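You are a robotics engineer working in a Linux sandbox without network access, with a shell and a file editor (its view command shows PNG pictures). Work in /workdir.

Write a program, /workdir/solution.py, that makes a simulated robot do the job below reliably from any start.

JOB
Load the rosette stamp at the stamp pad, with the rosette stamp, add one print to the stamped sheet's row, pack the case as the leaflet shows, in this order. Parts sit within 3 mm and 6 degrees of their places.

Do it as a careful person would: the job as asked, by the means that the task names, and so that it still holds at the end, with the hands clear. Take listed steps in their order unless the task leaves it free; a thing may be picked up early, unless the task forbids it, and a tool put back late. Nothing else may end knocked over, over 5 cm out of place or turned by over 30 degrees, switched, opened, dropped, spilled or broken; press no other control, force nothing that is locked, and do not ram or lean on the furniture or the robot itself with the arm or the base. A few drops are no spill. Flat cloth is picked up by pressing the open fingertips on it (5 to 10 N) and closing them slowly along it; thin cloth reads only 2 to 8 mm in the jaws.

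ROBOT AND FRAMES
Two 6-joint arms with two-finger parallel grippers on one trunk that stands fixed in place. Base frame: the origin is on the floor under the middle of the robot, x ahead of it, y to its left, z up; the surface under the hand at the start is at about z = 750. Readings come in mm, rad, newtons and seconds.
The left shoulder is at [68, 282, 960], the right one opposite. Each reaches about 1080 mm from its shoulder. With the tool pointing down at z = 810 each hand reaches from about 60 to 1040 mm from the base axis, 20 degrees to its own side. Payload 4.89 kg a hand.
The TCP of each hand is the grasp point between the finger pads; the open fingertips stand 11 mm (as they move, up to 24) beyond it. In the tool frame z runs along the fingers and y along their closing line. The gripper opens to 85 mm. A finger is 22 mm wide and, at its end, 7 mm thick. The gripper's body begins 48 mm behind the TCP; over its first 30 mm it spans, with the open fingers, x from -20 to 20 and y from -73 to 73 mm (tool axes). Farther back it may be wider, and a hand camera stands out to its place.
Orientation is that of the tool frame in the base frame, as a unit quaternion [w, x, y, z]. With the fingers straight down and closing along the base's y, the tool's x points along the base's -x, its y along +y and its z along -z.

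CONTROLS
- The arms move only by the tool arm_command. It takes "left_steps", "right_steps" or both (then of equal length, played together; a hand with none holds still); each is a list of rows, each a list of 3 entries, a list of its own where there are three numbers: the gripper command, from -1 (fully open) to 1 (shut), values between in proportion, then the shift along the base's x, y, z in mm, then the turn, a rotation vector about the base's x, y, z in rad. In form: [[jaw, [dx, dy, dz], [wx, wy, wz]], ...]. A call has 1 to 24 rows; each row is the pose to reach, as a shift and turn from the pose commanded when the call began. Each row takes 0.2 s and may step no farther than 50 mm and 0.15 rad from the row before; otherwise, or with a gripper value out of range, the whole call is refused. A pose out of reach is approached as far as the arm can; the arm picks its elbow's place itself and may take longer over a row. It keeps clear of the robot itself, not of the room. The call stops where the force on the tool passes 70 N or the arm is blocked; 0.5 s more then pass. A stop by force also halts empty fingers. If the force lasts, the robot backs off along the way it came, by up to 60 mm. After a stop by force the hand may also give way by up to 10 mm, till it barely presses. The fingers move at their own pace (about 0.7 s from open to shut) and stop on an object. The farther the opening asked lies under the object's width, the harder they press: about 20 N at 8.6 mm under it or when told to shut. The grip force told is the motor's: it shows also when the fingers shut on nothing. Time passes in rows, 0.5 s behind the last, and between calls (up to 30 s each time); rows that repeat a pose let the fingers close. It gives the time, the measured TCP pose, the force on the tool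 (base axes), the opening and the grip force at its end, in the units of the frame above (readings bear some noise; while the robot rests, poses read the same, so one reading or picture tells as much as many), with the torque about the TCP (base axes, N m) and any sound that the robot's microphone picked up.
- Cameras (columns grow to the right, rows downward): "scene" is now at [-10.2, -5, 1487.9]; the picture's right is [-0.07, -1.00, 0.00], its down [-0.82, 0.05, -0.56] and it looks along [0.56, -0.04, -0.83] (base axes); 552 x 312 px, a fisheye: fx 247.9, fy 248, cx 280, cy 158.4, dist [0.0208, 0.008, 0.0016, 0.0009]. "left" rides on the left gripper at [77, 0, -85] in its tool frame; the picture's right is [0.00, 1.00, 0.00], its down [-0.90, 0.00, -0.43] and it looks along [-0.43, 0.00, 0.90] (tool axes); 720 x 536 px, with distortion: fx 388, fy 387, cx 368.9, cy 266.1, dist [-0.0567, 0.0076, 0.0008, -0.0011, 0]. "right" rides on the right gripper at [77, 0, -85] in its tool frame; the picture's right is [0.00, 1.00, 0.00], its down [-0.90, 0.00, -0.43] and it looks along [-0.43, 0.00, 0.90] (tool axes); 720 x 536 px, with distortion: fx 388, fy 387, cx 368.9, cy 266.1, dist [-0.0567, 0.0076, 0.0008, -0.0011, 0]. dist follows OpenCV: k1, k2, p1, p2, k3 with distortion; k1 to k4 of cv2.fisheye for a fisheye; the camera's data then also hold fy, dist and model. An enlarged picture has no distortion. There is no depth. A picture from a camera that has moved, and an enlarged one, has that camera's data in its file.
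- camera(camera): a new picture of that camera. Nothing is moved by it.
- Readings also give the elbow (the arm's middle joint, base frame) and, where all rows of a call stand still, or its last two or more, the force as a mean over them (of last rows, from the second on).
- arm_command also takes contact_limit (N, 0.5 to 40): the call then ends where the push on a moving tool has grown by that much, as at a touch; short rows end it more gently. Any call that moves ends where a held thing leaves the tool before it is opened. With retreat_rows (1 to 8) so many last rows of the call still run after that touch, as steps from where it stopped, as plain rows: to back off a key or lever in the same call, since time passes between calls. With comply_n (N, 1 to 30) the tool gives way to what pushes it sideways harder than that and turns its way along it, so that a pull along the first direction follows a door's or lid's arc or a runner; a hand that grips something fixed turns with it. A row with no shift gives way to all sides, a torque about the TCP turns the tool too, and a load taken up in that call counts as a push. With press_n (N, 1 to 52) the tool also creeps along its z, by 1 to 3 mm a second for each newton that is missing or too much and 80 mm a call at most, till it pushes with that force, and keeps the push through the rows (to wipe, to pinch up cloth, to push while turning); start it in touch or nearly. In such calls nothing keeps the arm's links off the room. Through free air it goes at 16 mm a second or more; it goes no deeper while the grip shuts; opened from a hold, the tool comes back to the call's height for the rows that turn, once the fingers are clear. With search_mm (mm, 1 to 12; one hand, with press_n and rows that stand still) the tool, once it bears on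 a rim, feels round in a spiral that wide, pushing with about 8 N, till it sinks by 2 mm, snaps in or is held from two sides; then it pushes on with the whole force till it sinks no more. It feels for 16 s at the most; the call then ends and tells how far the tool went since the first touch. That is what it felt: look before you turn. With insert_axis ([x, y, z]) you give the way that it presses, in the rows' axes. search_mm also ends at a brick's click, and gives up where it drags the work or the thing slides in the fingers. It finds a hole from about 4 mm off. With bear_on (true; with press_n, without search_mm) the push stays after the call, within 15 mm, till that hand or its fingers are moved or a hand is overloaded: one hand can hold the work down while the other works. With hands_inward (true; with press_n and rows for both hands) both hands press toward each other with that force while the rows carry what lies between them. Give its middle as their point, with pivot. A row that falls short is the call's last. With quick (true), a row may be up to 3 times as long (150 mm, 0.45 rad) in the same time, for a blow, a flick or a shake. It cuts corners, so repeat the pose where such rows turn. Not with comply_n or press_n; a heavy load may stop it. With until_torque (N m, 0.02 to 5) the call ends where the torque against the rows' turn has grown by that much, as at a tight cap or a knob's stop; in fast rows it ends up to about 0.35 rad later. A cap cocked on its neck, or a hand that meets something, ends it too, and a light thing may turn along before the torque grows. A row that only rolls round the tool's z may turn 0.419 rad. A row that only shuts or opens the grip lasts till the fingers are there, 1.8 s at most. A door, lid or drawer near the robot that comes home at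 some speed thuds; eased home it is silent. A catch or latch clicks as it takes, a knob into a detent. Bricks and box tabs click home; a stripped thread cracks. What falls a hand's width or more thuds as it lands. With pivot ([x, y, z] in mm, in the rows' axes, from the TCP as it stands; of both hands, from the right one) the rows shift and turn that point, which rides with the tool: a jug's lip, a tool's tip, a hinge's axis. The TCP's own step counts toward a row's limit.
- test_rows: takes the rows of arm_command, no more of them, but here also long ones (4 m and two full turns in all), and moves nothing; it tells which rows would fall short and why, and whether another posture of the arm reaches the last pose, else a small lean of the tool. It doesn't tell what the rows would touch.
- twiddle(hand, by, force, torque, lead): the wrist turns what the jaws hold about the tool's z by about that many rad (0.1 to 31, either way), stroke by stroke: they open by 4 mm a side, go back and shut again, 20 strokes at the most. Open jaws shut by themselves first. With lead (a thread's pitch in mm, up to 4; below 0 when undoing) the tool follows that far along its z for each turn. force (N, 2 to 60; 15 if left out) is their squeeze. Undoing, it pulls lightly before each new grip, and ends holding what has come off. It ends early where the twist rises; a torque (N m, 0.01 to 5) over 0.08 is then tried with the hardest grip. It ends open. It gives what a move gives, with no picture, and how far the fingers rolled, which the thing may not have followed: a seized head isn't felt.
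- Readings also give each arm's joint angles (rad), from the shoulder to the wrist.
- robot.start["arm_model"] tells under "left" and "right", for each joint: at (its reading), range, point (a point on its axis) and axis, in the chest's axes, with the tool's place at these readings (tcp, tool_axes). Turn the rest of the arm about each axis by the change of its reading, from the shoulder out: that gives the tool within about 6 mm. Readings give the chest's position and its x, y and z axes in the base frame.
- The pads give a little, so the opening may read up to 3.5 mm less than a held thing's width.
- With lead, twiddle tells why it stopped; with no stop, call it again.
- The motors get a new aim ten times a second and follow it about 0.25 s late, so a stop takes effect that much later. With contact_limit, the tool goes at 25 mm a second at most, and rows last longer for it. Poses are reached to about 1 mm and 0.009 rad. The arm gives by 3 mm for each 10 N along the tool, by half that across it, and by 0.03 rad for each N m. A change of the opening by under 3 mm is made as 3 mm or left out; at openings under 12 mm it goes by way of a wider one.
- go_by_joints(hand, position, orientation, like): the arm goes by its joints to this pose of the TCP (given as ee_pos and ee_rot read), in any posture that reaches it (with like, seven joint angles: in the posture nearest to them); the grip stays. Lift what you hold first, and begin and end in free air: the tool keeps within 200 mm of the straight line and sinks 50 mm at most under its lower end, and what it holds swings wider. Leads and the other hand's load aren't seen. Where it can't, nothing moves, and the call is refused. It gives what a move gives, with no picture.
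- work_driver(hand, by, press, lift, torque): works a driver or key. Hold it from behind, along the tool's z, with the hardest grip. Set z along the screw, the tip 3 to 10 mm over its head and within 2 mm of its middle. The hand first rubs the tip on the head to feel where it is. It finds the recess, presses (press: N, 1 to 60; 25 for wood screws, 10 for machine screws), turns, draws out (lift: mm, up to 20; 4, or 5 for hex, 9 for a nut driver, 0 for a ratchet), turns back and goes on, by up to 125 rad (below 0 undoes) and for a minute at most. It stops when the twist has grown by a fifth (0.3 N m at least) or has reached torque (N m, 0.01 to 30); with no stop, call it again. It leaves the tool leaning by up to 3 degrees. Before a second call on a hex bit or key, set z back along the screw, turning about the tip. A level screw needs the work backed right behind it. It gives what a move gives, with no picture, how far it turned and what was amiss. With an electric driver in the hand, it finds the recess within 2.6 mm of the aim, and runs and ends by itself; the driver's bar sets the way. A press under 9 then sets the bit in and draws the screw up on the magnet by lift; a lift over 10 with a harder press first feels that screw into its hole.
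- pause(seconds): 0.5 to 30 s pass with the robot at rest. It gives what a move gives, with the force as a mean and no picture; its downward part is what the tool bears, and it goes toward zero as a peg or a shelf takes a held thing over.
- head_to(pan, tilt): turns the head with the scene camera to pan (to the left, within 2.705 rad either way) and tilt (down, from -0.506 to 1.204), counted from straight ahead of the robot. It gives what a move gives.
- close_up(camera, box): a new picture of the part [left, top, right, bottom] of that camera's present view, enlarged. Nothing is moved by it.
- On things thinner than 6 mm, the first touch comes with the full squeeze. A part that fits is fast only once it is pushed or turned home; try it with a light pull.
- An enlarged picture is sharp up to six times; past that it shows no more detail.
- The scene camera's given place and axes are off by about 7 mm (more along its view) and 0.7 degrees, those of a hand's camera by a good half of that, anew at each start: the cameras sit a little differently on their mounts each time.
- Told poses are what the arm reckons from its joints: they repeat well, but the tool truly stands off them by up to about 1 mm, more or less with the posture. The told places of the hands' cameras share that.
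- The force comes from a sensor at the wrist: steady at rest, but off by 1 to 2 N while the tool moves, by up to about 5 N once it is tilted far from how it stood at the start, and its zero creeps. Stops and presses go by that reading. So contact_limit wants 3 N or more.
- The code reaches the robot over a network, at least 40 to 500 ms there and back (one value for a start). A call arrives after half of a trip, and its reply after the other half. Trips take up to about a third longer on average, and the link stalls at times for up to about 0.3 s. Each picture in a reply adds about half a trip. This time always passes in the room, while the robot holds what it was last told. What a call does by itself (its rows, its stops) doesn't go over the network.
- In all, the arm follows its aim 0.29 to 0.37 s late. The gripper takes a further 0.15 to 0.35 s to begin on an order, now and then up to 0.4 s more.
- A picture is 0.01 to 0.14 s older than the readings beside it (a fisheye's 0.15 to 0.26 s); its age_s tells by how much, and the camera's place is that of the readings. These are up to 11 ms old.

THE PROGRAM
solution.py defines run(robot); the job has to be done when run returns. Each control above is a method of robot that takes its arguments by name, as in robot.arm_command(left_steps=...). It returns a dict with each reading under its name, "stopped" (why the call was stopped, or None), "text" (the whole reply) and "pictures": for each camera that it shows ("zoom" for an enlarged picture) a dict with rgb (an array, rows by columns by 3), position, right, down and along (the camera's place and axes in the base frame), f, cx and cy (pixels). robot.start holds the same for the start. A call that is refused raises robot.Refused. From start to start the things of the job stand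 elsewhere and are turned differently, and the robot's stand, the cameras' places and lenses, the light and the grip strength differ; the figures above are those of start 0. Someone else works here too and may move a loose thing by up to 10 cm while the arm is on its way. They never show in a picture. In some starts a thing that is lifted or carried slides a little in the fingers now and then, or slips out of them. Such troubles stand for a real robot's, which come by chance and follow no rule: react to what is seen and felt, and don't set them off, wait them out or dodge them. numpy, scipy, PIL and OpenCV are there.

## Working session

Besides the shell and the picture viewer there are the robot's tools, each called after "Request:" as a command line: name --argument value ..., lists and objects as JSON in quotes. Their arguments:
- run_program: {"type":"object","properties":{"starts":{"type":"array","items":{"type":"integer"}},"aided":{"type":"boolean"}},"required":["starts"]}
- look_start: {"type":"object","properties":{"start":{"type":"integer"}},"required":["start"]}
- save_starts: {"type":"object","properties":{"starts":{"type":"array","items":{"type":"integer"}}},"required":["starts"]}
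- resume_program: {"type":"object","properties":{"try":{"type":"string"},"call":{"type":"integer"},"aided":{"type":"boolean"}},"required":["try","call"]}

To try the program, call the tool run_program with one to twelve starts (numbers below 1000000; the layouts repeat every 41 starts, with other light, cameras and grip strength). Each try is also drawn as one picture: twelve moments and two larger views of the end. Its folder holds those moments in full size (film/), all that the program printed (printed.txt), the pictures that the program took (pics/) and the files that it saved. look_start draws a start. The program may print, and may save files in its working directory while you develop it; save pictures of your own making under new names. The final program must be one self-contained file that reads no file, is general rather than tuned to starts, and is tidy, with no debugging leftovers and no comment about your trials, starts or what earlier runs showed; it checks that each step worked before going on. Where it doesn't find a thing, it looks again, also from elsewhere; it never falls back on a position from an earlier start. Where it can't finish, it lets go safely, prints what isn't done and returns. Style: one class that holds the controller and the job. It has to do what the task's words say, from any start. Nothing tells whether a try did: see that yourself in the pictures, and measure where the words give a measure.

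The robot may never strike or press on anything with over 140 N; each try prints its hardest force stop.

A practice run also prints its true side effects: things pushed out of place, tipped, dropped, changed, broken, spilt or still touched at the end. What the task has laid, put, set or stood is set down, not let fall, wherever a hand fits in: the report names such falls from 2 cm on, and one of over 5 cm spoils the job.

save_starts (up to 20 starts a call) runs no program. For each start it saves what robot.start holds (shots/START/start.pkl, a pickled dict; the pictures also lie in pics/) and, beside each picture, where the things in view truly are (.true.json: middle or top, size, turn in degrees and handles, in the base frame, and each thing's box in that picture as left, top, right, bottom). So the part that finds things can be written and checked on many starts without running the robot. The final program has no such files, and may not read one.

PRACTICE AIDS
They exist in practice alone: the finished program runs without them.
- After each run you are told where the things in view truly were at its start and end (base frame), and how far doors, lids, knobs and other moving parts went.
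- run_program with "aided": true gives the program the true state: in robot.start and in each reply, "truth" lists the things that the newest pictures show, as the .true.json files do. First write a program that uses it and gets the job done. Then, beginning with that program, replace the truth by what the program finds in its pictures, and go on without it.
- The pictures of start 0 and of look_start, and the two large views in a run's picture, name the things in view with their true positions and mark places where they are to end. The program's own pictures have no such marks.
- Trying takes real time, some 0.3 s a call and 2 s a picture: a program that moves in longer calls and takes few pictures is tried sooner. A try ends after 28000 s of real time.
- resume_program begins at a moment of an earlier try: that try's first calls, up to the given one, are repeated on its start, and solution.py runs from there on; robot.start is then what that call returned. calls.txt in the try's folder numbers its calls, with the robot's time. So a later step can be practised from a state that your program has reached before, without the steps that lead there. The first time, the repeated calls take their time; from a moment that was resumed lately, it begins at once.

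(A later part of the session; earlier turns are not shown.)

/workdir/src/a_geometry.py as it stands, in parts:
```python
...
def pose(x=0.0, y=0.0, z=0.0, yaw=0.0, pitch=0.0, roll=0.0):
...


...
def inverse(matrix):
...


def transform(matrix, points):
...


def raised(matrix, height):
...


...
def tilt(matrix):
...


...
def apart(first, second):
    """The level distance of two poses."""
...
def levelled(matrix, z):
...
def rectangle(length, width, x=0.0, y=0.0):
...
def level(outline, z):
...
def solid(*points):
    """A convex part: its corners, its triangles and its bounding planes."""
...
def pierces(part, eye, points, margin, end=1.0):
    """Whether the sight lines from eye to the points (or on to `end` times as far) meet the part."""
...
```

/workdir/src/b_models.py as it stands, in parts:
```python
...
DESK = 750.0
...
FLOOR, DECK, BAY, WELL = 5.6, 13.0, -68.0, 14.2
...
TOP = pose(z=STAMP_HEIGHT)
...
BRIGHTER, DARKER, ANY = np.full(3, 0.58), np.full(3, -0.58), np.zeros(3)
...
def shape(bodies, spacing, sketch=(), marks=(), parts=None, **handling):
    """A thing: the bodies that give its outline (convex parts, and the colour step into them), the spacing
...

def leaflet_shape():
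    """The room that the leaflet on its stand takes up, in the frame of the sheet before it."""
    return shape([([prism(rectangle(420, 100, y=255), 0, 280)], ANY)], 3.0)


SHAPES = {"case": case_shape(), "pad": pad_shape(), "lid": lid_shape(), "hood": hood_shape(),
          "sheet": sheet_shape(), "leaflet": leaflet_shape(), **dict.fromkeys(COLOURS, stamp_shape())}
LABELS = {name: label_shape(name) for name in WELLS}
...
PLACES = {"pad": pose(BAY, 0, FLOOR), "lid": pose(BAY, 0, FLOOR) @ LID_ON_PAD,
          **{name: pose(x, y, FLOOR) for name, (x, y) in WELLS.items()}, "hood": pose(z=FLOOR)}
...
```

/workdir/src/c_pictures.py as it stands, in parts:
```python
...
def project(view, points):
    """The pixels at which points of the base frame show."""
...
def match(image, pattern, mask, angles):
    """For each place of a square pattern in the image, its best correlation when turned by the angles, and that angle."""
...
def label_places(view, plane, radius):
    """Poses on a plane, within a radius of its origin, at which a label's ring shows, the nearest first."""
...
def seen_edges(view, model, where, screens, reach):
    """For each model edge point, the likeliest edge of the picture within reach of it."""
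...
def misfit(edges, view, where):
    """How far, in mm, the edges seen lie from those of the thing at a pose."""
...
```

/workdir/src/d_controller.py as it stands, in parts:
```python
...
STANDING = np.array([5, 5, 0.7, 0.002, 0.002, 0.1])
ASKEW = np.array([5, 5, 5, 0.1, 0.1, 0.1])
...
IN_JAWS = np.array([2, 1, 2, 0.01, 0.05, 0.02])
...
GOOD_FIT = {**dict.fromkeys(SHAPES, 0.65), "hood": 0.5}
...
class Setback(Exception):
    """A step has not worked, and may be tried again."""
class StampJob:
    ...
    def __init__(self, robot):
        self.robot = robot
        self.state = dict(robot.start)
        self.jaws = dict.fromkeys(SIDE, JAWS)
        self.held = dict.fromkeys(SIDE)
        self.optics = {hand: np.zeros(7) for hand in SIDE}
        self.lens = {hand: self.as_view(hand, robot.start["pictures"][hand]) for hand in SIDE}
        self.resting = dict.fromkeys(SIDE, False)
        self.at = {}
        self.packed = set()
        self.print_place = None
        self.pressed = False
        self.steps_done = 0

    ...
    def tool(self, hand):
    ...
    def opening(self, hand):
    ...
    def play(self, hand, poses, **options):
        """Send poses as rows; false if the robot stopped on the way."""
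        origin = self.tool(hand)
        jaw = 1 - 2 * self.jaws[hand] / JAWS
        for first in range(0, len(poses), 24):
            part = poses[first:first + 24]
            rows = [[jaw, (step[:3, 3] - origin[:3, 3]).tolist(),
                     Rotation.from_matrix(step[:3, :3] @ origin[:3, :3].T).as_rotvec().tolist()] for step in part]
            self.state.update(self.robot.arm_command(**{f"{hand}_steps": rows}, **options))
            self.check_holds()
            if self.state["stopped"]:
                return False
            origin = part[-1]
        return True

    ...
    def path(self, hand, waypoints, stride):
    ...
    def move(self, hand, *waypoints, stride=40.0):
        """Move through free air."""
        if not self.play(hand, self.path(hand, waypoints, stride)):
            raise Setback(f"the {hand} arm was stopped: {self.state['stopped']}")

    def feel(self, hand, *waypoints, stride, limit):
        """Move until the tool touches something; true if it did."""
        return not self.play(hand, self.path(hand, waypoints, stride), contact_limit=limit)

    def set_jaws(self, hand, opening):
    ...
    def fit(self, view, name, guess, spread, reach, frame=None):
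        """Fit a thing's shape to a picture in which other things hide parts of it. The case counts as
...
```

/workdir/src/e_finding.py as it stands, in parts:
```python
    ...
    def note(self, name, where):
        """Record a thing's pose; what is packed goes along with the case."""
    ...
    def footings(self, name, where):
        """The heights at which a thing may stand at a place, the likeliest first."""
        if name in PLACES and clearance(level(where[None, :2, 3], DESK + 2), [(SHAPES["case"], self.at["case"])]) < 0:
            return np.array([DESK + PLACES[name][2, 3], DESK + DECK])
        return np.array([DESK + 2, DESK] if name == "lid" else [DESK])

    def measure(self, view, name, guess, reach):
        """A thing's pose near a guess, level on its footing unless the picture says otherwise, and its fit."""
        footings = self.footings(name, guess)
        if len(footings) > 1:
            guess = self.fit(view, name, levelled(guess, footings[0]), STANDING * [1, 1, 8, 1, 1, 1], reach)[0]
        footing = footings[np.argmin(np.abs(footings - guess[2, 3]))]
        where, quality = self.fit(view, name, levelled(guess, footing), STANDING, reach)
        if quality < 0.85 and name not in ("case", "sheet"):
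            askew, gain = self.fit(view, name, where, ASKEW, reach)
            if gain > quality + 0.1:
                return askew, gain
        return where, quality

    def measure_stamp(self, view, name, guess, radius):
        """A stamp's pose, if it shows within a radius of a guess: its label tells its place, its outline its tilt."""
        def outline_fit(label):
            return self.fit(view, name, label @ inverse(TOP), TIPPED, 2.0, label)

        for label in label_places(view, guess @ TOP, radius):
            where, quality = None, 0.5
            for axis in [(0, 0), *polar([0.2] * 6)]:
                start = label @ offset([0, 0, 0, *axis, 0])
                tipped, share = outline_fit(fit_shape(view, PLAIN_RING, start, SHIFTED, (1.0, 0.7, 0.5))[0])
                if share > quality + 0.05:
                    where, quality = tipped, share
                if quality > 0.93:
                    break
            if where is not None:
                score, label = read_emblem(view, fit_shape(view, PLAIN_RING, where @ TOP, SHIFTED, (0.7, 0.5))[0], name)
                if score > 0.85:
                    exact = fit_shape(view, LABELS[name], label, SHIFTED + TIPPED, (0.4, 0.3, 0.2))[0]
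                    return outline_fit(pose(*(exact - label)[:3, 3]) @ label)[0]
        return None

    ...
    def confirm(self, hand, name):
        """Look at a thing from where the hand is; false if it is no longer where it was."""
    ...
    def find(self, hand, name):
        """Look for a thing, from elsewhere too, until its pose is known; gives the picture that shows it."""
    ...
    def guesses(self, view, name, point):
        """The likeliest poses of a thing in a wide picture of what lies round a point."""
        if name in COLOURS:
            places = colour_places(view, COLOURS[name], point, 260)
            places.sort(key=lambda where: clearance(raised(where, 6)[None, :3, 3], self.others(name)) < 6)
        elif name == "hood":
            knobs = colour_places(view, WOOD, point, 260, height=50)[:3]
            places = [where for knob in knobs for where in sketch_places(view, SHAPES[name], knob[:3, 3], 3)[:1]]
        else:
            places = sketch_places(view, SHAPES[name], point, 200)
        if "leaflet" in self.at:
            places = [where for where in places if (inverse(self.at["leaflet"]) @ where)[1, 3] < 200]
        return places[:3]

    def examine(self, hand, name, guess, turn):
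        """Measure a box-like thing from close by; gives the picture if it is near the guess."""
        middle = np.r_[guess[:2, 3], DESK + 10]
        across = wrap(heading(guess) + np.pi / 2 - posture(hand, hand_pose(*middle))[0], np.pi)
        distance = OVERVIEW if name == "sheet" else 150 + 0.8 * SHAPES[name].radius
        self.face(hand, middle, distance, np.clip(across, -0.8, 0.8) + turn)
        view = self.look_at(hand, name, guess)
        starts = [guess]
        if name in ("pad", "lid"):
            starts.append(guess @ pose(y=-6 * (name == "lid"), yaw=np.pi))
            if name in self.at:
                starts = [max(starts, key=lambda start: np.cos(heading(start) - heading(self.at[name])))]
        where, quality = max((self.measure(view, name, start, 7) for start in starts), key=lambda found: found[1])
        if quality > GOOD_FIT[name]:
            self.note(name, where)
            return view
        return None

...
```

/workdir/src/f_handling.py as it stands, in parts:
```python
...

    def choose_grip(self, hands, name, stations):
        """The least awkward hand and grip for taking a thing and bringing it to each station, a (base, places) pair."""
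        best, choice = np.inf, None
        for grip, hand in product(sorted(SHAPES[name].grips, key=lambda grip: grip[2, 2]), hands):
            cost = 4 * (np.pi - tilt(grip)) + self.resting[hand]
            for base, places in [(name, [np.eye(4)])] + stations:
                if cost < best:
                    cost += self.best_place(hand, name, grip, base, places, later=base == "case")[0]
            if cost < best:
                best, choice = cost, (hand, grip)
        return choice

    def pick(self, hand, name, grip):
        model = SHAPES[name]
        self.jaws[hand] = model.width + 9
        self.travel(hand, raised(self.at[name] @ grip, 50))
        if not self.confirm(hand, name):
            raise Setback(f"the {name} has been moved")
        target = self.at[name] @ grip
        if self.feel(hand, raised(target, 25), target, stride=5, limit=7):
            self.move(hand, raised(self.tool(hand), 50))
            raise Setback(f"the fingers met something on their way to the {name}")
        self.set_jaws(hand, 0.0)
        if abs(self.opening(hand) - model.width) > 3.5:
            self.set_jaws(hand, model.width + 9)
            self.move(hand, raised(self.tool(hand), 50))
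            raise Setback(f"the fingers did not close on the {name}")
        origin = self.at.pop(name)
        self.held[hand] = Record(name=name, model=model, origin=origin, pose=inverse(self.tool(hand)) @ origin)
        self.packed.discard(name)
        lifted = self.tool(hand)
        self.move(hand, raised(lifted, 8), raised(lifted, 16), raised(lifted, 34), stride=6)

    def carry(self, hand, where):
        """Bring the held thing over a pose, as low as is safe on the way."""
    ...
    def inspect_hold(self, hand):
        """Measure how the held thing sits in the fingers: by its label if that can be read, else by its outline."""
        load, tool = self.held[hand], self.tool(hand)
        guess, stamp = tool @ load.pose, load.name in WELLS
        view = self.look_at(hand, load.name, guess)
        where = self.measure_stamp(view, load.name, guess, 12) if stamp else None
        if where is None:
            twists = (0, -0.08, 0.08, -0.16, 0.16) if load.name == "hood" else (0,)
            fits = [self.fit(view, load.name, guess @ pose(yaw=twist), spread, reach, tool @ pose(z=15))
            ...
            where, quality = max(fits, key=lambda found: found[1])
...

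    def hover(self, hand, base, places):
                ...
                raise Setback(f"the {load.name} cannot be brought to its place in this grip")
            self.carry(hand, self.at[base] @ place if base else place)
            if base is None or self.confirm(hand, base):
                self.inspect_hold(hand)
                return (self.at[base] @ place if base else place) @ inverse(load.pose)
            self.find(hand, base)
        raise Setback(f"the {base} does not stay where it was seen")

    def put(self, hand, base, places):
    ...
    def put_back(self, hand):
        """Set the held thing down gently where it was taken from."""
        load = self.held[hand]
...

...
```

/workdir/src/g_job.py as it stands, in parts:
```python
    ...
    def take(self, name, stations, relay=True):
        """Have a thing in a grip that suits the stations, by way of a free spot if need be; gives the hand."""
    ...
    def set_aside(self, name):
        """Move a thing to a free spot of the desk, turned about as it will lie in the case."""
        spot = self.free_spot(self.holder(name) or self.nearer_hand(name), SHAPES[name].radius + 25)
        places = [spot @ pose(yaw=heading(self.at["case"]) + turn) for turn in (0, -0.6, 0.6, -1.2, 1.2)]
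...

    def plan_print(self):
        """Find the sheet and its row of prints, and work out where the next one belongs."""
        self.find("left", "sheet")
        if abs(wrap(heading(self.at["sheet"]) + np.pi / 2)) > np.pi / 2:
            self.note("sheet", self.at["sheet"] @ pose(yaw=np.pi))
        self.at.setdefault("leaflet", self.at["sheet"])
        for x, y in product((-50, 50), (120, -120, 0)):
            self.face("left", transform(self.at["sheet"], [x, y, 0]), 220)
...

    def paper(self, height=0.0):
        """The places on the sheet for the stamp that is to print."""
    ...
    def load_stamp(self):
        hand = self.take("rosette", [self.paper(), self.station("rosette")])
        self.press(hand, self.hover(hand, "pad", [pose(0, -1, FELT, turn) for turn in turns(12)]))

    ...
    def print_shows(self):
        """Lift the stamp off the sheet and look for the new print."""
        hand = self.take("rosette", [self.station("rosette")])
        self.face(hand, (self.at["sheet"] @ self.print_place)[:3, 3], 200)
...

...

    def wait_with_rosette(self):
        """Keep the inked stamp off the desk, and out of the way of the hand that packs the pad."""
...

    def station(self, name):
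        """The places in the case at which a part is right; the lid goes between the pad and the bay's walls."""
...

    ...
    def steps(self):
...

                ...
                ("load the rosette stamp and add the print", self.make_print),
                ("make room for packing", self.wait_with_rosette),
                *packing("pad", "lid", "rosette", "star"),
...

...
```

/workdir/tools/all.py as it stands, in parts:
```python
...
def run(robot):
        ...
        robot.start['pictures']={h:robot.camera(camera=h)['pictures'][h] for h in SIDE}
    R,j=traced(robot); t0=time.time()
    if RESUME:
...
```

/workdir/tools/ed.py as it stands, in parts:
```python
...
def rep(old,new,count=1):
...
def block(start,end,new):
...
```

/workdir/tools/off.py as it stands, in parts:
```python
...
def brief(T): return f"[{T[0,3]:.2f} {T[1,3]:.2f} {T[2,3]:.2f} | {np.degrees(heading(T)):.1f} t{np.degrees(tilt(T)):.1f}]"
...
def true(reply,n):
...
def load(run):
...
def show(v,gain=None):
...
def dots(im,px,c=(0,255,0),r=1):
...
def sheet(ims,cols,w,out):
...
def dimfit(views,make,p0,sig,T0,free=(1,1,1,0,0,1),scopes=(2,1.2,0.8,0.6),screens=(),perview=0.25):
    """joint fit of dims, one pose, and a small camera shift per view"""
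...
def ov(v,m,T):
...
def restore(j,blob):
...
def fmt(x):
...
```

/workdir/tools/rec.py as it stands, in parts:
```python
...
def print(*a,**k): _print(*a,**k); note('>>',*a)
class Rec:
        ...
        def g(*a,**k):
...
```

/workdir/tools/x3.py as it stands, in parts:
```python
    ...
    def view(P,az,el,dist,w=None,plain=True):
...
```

View /tmp/m.png

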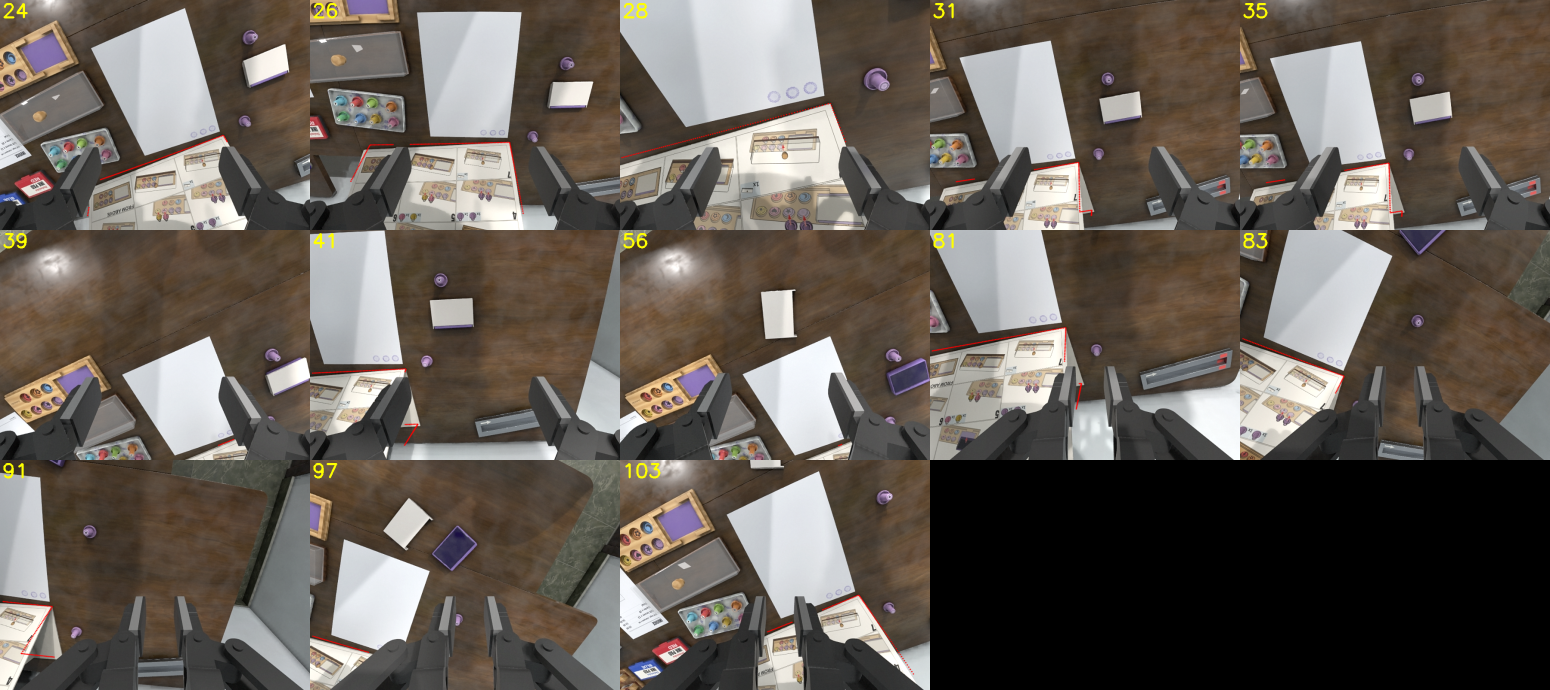

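```bash
cd /workdir; cat > /tmp/t.py <<'E'
import sys,re,json; sys.path.insert(0,'/workdir/tools')
from off import *
def make(D=185,H=280,W=400):
    def leaf(foot): return solid([[x,y+t,z] for x in(0,W) for y,z in((foot,0),(D/2,H)) for t in(0,0.6)])
    return shape([([leaf(0),leaf(D)],BRIGHTER)],4.0)
j,log,V,X=load('022_start18')
views=[V[k]() for k in (24,26,28,31,41,81,83,91,103)]
S=j.at['leaflet']; T=S@pose(-112,163,0,0.05)
m,Ts=dimfit(views,make,dict(D=185,H=280,W=390),dict(D=10,H=20,W=10),T,free=(2,2,0.1,0,0,2),scopes=(14,8,4,2,1.5))
print(brief(inverse(S)@Ts[0]))
sheet([ov(v,m,T) for v,T in zip(views,Ts)][1:9:2],4,390,'/tmp/m.png')
E
python3 /tmp/t.py
```

```text
{'D': np.float64(187.92), 'H': np.float64(174.01), 'W': np.float64(422.21)} [933.98 118.61 751.29 | -85.1 t0.0] med 0.085
[[-0.23 -0.32  0.3   0.21  0.19 -0.03 -0.07  0.24 -0.29]
 [ 0.19  0.03  0.24 -0.21 -0.01 -0.21 -0.31 -0.25  0.51]
 [-0.29 -0.02  0.24  0.21  0.08  0.08 -0.05  0.32 -0.07]]
[-111.41 162.01 0.41 | 5.2 t0.0]
```

View /tmp/m.png

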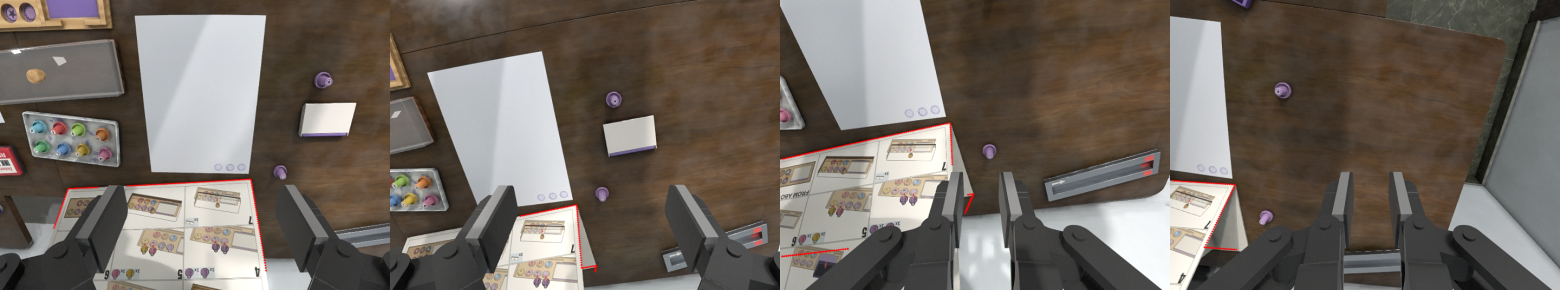

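```bash
cd /workdir/tools; cat > /tmp/e.py <<'E'
from ed import *
block('def leaflet_shape():','SHAPES = ','''def leaflet_shape():
    """A board that leans back on a stand; its frame lies under the middle of its foot."""
    face = [(x, y, z) for x in (-211, 211) for y, z in ((0, 0), (0.6, 0), (148, 274), (148.6, 274))]
    return shape([([solid(face)], BRIGHTER)], 4.0, parts=[solid(face, level(rectangle(422, 190, y=95), 0))])


''')
rep('''        if "leaflet" in self.at:
            places = [where for where in places if (inverse(self.at["leaflet"]) @ where)[1, 3] < 200]
        return places[:3]
''','''        return [where for where in places if not self.on_leaflet(view, where)][:3]

    def on_leaflet(self, view, where):
        """Whether what shows at a place is part of the leaflet's pictures, or lies behind it."""
        if "leaflet" not in self.at:
            return False
        eye, point = transform(inverse(self.at["leaflet"]), [view.camera[:3, 3], raised(where, 14)[:3, 3]])
        return point[1] > 130 or pierces(SHAPES["leaflet"].parts[0], eye, point[None], 0.0)[0]
''')
rep('''        self.find("left", "sheet")
        if abs(''','''        view = self.find("left", "sheet")
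        if abs(''')
rep('''        self.at.setdefault("leaflet", self.at["sheet"])
''','''        starts = [self.at["sheet"] @ pose(x, y) for x, y in product(range(0, 130, 30), (175, 195, 215))]
        self.note("leaflet", max((self.fit(view, "leaflet", start, 4 * STANDING, 20) for start in starts),
                                 key=lambda found: found[1])[0])
''')
E
PYTHONPATH=. python3 /tmp/e.py; cd ..; cat > /tmp/t.py <<'E'
import sys,re,time; sys.path.insert(0,'/workdir/tools')
from off import *
for run in sorted(glob.glob('/workdir/runs/02*')):
    run=os.path.basename(run); tr=open(f'/workdir/runs/{run}/trace.txt').read().split('\n'); j,log,V,X=load(run)
    k=int([l for l in tr if ' exam sheet True' in l][0].split()[0][1:]); v=V[k](); restore(j,X[k+1]); j.at.pop('leaflet'); S=j.at['sheet']; t=time.time()
    f=sorted((j.fit(v,'leaflet',S@pose(x,y),4*STANDING,20) for x,y in product(range(0,130,30),(175,195,215))),key=lambda f:-f[1])
    out=f'{run[4:]} {brief(inverse(S)@f[0][0])} {f[0][1]:.2f} n{sum(apart(g[0],f[0][0])<3 for g in f)} {time.time()-t:.1f}s'
    L=[l for l in tr if 'PLACED hood' in l]
    if L:
        k=int(L[0].split()[0][1:]); v=V[k](); T=j.at['case']@PLACES['hood']; out+=' | hood'
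        for z in (755.6,763):
            w,q=j.fit(v,'hood',levelled(T,z),STANDING,7); out+=f' {(inverse(T)@w)[:3,3].round(1)} {q:.2f}'
        w,q=j.fit(v,'hood',j.fit(v,'hood',T,STANDING,7)[0],ASKEW,7); out+=f' askew {q:.2f} t{np.degrees(tilt(w)):.1f}'
        out+=' tight %.2f'%j.fit(v,'hood',T,STANDING*[.3,.3,1,1,1,.2],2)[1]
    print(out)
E
python3 /tmp/t.py
```

```text
start1 [71.90 174.20 0.99 | 0.5 t0.1] 1.00 n4 0.6s | hood [-0.3  1.   0.8] 0.82 [-3.8 -1.7  7.4] 0.63 askew 0.82 t0.3 tight 0.82
start21 [-1.48 192.71 0.26 | 4.8 t0.0] 1.00 n2 0.7s
start22 [1.45 200.93 0.40 | -3.2 t0.0] 1.00 n3 0.6s | hood [-1.1  0.8  1. ] 0.75 [2.3 0.4 7.3] 0.42 askew 0.84 t1.1 tight 0.75
start24 [-0.06 180.65 0.09 | 0.6 t0.0] 1.00 n2 0.6s | hood [ 0.2 -0.6  0.8] 0.68 [-3.4 -3.1  7.3] 0.46 askew 0.76 t2.2 tight 0.68
start31 [84.03 200.44 2.11 | 1.6 t0.1] 1.00 n4 0.7s | hood [ 0.5 -0.1  0.5] 0.70 [-3.   1.1  6.9] 0.39 askew 0.79 t1.8 tight 0.68
start37 [0.53 211.78 0.23 | -1.8 t0.0] 1.00 n2 0.7s
start40 [-1.79 193.84 0.24 | 5.4 t0.0] 1.00 n2 0.7s | hood [ 0.7 -0.2  0.8] 0.84 [-2.6  1.1  7.1] 0.38 askew 0.83 t0.1 tight 0.84
start8 [83.48 183.37 0.43 | 4.4 t0.1] 1.00 n4 0.7s | hood [-0.5 -0.   0.7] 0.89 [ 2.9 -1.2  7. ] 0.40 askew 0.89 t0.0 tight 0.90
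start2 [0.83 207.29 0.17 | -3.9 t0.0] 1.00 n2 0.8s | hood [-0.7 -0.1  0.7] 0.72 [ 2.7 -0.4  7.1] 0.41 askew 0.83 t1.2 tight 0.75
start21 [-1.49 192.74 0.26 | 4.8 t0.0] 1.00 n2 0.7s | hood [-1.2  0.8  1. ] 0.96 [-1.  -0.4  7.1] 0.37 askew 0.86 t0.2 tight 0.96
start37 [0.52 211.80 0.23 | -1.8 t0.0] 1.00 n2 0.7s | hood [-0.3 -0.8  0.8] 0.64 [ 3.5 -0.   7.2] 0.43 askew 0.79 t2.1 tight 0.55
start4 [67.91 177.20 1.32 | -3.7 t0.0] 1.00 n4 0.7s | hood [-0.7  0.   0.7] 0.82 [-4.5 -2.7  7.3] 0.47 askew 0.65 t0.2 tight 0.82
start5 [75.37 200.70 0.69 | 3.0 t0.1] 1.00 n6 0.6s | hood [0.4 0.3 0.3] 0.67 [ 1.4 -0.9  6.9] 0.35 askew 0.75 t2.3 tight 0.67
start6 [-1.40 204.56 0.39 | 2.7 t0.0] 1.00 n3 0.7s | hood [0.8 0.  0.7] 0.96 [-2.9  0.2  7.3] 0.46 askew 0.95 t0.1 tight 0.96
start7 [0.00 194.30 0.28 | -0.0 t0.0] 1.00 n3 0.7s | hood [-0.2  0.8  0.9] 0.92 [ 3.1 -0.5  6.8] 0.41 askew 0.77 t2.9 tight 0.58
start9 [84.96 185.97 1.19 | 2.0 t0.0] 1.00 n4 0.7s | hood [-0.2 -0.3  0.7] 0.77 [ 3.4 -2.8  7.2] 0.44 askew 0.76 t1.1 tight 0.77
start10 [-2.05 202.97 0.40 | 4.2 t0.0] 1.00 n3 0.7s | hood [-0.4  0.1  1.1] 0.90 [ 2.8 -0.7  7.1] 0.42 askew 0.85 t1.8 tight 0.90
start11 [87.54 175.83 0.80 | 2.5 t0.0] 1.00 n3 0.8s | hood [-0.  -0.5  1. ] 0.91 [-3.5 -0.4  7.1] 0.44 askew 0.91 t0.3 tight 0.91
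start12 [70.08 190.34 1.30 | -2.9 t0.1] 1.00 n6 0.7s | hood [-0.5  0.9  0.5] 0.84 [ 2.5 -1.1  6.6] 0.62 askew 0.67 t2.2 tight 0.51
start13 [76.29 203.09 1.48 | -4.6 t0.0] 1.00 n4 0.6s | hood [-1.1  0.3  0.6] 0.71 [ 2.6 -0.7  7.3] 0.40 askew 0.77 t2.5 tight 0.71
start14 [62.11 203.35 1.89 | -1.5 t0.0] 1.00 n3 0.6s | hood [-0.2 -0.   0.5] 0.77 [ 3.4 -2.9  7.2] 0.63 askew 0.71 t3.2 tight 0.77
start15 [92.41 185.22 0.86 | 7.7 t0.0] 1.00 n3 0.7s | hood [-0.9 -0.3  1. ] 0.64 [ 2.5 -0.7  7.1] 0.41 askew 0.77 t2.3 tight 0.64
start16 [-0.04 184.94 0.14 | 0.2 t0.0] 1.00 n2 0.6s | hood [0.7 0.6 1.1] 0.72 [-2.8  0.5  7.1] 0.41 askew 0.82 t1.9 tight 0.72
start17 [60.83 179.81 1.02 | -4.2 t0.1] 1.00 n3 0.7s
start18 [98.95 180.64 1.14 | 5.2 t0.1] 0.99 n2 0.7s
start19 [78.46 181.12 0.66 | -3.0 t0.2] 0.99 n4 0.6s | hood [-0.3  0.2  0.8] 0.87 [ 3.1 -0.9  7. ] 0.41 askew 0.78 t2.5 tight 0.87
start20 [69.04 167.87 0.16 | -1.9 t0.1] 0.98 n3 0.6s | hood [ 0.1 -0.2  0.1] 0.58 [-3.7 -2.9  7.2] 0.46 askew 0.72 t4.2 tight 0.58
start25 [-1.52 193.46 0.28 | 4.7 t0.0] 1.00 n2 0.6s | hood [-0.6  0.4  0.8] 0.81 [ 0.3 -2.4  7.6] 0.52 askew 0.68 t3.4 tight 0.82
```

```bash
cd /workdir; cat tools/edges.py; cat > /tmp/t.py <<'E'
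import sys,re,time; sys.path.insert(0,'/workdir/tools')
from off import *
ims=[]
for run in ('022_start20','022_start15','021_start37','021_start5'):
    tr=open(f'/workdir/runs/{run}/trace.txt').read().split('\n'); j,log,V,X=load(run)
    k=int([l for l in tr if 'PLACED hood' in l][0].split()[0][1:]); v=V[k](); T=j.at['case']@PLACES['hood']
    w,q=j.fit(v,'hood',T,STANDING,7); e=seen_edges(v,SHAPES['hood'],w,[],0.6); ok=e.weight*(np.abs(misfit(e,v,w))<max(.4,1/e.scale))>.5
    im=cv2.resize(show(v),None,fx=2,fy=2,interpolation=cv2.INTER_CUBIC); px=project(v,transform(w,e.points))*2+.5
    dots(im,px[ok][::2],(0,255,0),1); dots(im,px[~ok][::2],(255,0,0),1); c=px.mean(0).astype(int); ims.append(im[max(c[1]-190,0):c[1]+190,c[0]-490:c[0]+490])
sheet(ims,2,800,'/tmp/m.png')
E
python3 /tmp/t.py
```

```text
import sys; sys.path.insert(0,'/workdir/tools')
from off import *
ims=[]
for a in sys.argv[3:]:
    run,k,name=a.split(':'); k=int(k)
    j,log,V,X=load(run); v=V[k](); restore(j,X[k+1]); l=j.held[v.hand]; T=v.tool@l.pose if l and l.name==name else j.at[name]
    e=seen_edges(v,SHAPES[name],T,[(m,raised(w,-2.0*(m is SHAPES['case']))) for m,w in j.others(name)],0.6); im=show(v)
    m=np.abs(misfit(e,v,T))<max(0.4,1/e.scale); px=project(v,transform(T,e.points))
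    dots(im,px[m&(e.weight>0.6)],(0,255,0)); dots(im,px[m&(e.weight<=0.6)],(255,255,0),2); dots(im,px[~m],(255,0,0),2); ims.append(im); print(a,np.mean(m*e.weight))
sheet(ims,int(sys.argv[1]),int(sys.argv[2]),'/tmp/m.png')
```

View /tmp/m.png

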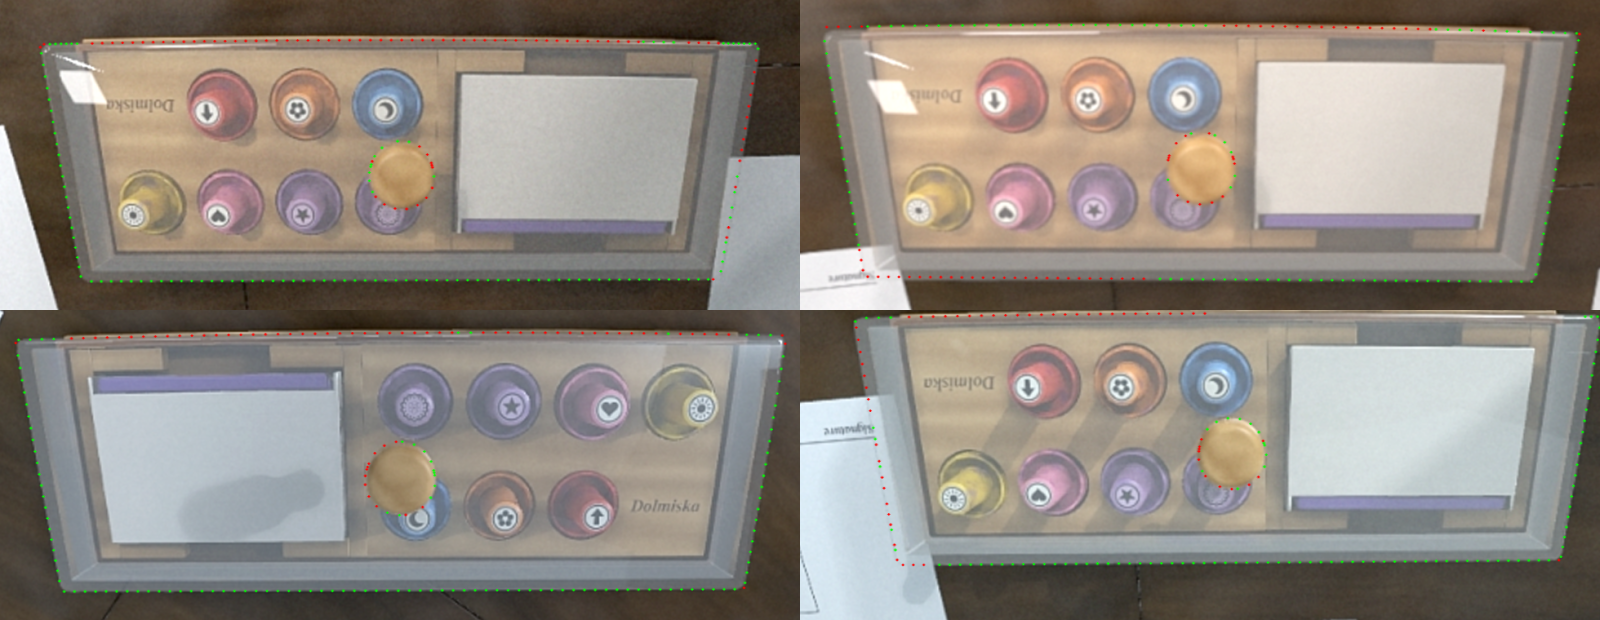

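```bash
cd /workdir/tools; cat > /tmp/e.py <<'E'
from ed import *
rep("product(range(0, 130, 30), (175, 195, 215))","product(range(-30, 130, 30), (175, 195, 215))")
block('''        footings = self.footings(name, guess)
        if len(footings) > 1:''','''    def measure_stamp''','''        fits = [(*self.fit(view, name, levelled(guess, z), STANDING, reach), z) for z in self.footings(name, guess)]
        where, quality, _ = max(fits, key=lambda found: found[1] - 0.1 * abs(found[0][2, 3] - found[2]))
        if quality < GOOD_FIT[name] + 0.2 and name not in ("case", "sheet"):
            askew, gain = self.fit(view, name, where, ASKEW, reach)
            if gain > quality + (0.2 if name == "hood" else 0.1):
                return askew, gain
        return where, quality

''')
rep('''        """The heights at which a thing may stand at a place, the likeliest first."""''','''        """The heights at which a thing may stand at a place."""''')
rep("return np.array([DESK + PLACES[name][2, 3], DESK + DECK])\n        return np.array([DESK + 2, DESK] if name == \"lid\" else [DESK])","return [DESK + PLACES[name][2, 3], DESK + DECK]\n        return [DESK + 2, DESK] if name == \"lid\" else [DESK]")
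rep("np.clip(across, -0.8, 0.8) + turn)","np.clip(across, -0.8, 0.8) + turn, -0.26 if name == \"hood\" else -0.1)")
E
PYTHONPATH=. python3 /tmp/e.py; cd ..; cat > /tmp/t.py <<'E'
import sys,re,time; sys.path.insert(0,'/workdir/tools')
from off import *
import collections; R=collections.defaultdict(list)
for run in sorted(glob.glob('/workdir/runs/02[12]*')):
    run=os.path.basename(run); tr=open(f'/workdir/runs/{run}/trace.txt').read().split('\n'); j,log,V,X=load(run)
    for l in tr:
        m=re.match(r'#(\d+) \S+ exam (pad|lid|hood) True',l)
        if not m: continue
        k,n=int(m[1]),m[2]; v=V[k](); T=true(v.reply,n)
        if T is None or k+1 not in X: continue
        restore(j,X[k+1]); old=j.at[n]; w,q=j.measure(v,n,levelled(old,750)@pose(1,-1,0,0.02),7)
        key=(n,int(T[2,3])); R[key].append((w[2,3]-T[2,3],old[2,3]-T[2,3],apart(w,T),q,np.degrees(tilt(w))))
        if abs(w[2,3]-T[2,3])>2 or apart(w,T)>2.5 or tilt(w)>.02: print(run,k,n,brief(w),brief(T),round(q,2))
for k,r in sorted(R.items()): r=np.array(r); print(k,len(r),'dz',r[:,0].mean().round(2),r[:,0].std().round(2),'old',r[:,1].mean().round(2),r[:,1].std().round(2),'max',r[:,2].max().round(1),'qmin',r[:,3].min().round(2))
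j,log,V,X=load('022_start16'); v=V[202](); l=j.held[v.hand]; g=v.tool@l.pose; print(brief(g),brief(true(v.reply,'star')))
for dz in (0,-3,-6):
    L=label_places(v,raised(g,dz)@TOP,12); print(dz,[brief(x) for x in L], fmt(j.measure_stamp(v,'star',raised(g,dz),12)))
print(fmt([j.fit(v,'star',g,s,r,v.tool@pose(z=15)) for s,r in ((IN_JAWS, 1.5), (2 * IN_JAWS, 4), (2 * IN_JAWS, 8))]))
E
python3 /tmp/t.py
```

```text
021_start4 163 pad [550.35 -60.52 756.75 | -91.7 t1.7] [551.00 -61.00 756.00 | -92.0 t0.0] 0.96
021_start9 129 pad [652.31 -192.47 756.33 | -95.6 t1.8] [653.00 -193.00 756.00 | -95.0 t0.0] 0.97
022_start10 113 pad [499.28 112.45 751.01 | -31.7 t1.7] [499.00 112.00 750.00 | -32.0 t0.0] 0.97
('hood', 750) 40 dz 0.42 0.26 old 0.42 0.26 max 1.1 qmin 0.84
('hood', 756) 23 dz 0.23 0.37 old 0.75 0.93 max 1.1 qmin 0.58
('lid', 750) 20 dz 0.91 0.3 old 0.91 0.3 max 0.9 qmin 1.0
('lid', 752) 20 dz 0.48 0.27 old 0.56 0.34 max 1.1 qmin 0.94
('lid', 758) 18 dz 0.59 0.19 old 0.59 0.19 max 1.0 qmin 0.99
('pad', 750) 48 dz 0.44 0.23 old 0.45 0.24 max 1.5 qmin 0.85
('pad', 756) 20 dz 0.3 0.22 old 0.3 0.22 max 1.2 qmin 0.87
[607.88 -319.37 791.95 | -16.5 t0.3] [608.00 -319.00 788.00 | -165.0 t0.0]
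0 ['[606.10 -314.56 818.92 | -16.5 t0.3]'] None
-3 ['[608.18 -318.10 815.94 | -16.5 t0.3]'] [608.45 -318.66 788.60 | -21.5 t0.4]
-6 ['[610.07 -321.58 812.96 | -16.5 t0.3]'] [608.44 -318.64 788.65 | -21.5 t0.5]
(([609.00 -319.96 792.64 | -16.5 t0.8] 0.81) ([609.21 -320.05 792.70 | -16.5 t1.6] 0.83) ([609.21 -320.07 792.68 | -16.5 t1.6] 0.83))
```

```bash
cd /workdir/tools; cat > /tmp/e.py <<'E'
from ed import *
rep('''        where = self.measure_stamp(view, load.name, guess, 12) if stamp else None
        if where is None:
''','''        readings = (self.measure_stamp(view, load.name, raised(guess, -slide), 12) for slide in (0, 4, 8) if stamp)
        where = next((reading for reading in readings if reading is not None), None)
        if where is None:
''')
rep('''"""Send poses as rows; false if the robot stopped on the way."""''','''"""Send poses as rows; false if the arm was stopped on the way or fell short."""''')
rep('''            if self.state["stopped"]:
                return False
''','''            if self.state["stopped"] or np.linalg.norm((self.tool(hand) - part[-1])[:3, 3]) > 12:
                return False
''')
rep('''        if not self.play(hand, self.path(hand, waypoints, stride)):
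            raise''','''        self.play(hand, self.path(hand, waypoints, stride))
        if self.state["stopped"]:
            raise''')
rep('''"""Move until the tool touches something; true if it did."""''','''"""Move until the tool touches something; true if it did not get to the end."""''')
rep('''            cost = 4 * (np.pi - tilt(grip)) + self.resting[hand]
''','''            cost = 4 * (np.pi - tilt(grip)) + self.resting[hand] + self.distrust(hand, self.at[name] @ grip)
''')
rep('''    def choose_grip(self''','''    def distrust(self, hand, tool):
        """A cost for a hand that has missed a grip at this place before, the more so in this very pose."""
        return sum(1 + 2 * (np.trace(tool[:3, :3].T @ missed[:3, :3]) > 2.7)
                   for other, missed in self.misses if other == hand and apart(tool, missed) < 15)

    def choose_grip(self''')
rep('''        self.packed = set()
''','''        self.packed = set()
        self.misses = []
''')
block('''        if self.feel(hand, raised(target, 25), target''','''        origin = self.at.pop(name)''','''        blocked = self.feel(hand, raised(target, 25), target, stride=5, limit=7)
        if not blocked:
            self.set_jaws(hand, 0.0)
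        if blocked or abs(self.opening(hand) - model.width) > 3.5:
            self.misses.append((hand, target))
            self.set_jaws(hand, model.width + 9)
            self.move(hand, raised(self.tool(hand), 50))
            raise Setback(f"the fingers did not {'get down to' if blocked else 'close on'} the {name}")
''')
rep('''            self.carry(hand, self.at[base] @ place if base else place)
            if base is None or self.confirm(hand, base):
                self.inspect_hold(hand)
                return (self.at[base] @ place if base else place) @ inverse(load.pose)
''','''            self.carry(hand, self.at[base] @ place if base else place)
            if base is None:
                load.origin = place
            if base is None or self.confirm(hand, base):
                self.inspect_hold(hand)
                return (self.at[base] @ place if base else place) @ inverse(load.pose)
''')
rep('''"""Set the held thing down gently where it was taken from."""''','''"""Set the held thing down by feel where it was taken from, or on the free spot it was brought to."""''')
rep("SHAPES[name].radius + 25)","max(SHAPES[name].radius, 35) + 25)")
rep('''hand = self.take("rosette", [self.paper(), self.station("rosette")])''','''hand = self.take("rosette", [self.paper()])''',2)
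rep('''hand = self.take("rosette", [self.station("rosette")])''','''hand = self.take("rosette", [])''')
block('    def wait_with_rosette','    def station','')
rep('''("make room for packing", self.wait_with_rosette),''','''("free both hands for packing", self.set_aside, "rosette"),''')
E
PYTHONPATH=. python3 /tmp/e.py; cd ..; sed -i 's/^    R,j=traced(robot); t0=time.time()/    R,j=traced(robot); t0=time.time()/' tools/all.py
S=12 G=14 python3 tools/dev.py
```

```text
(no output)
```

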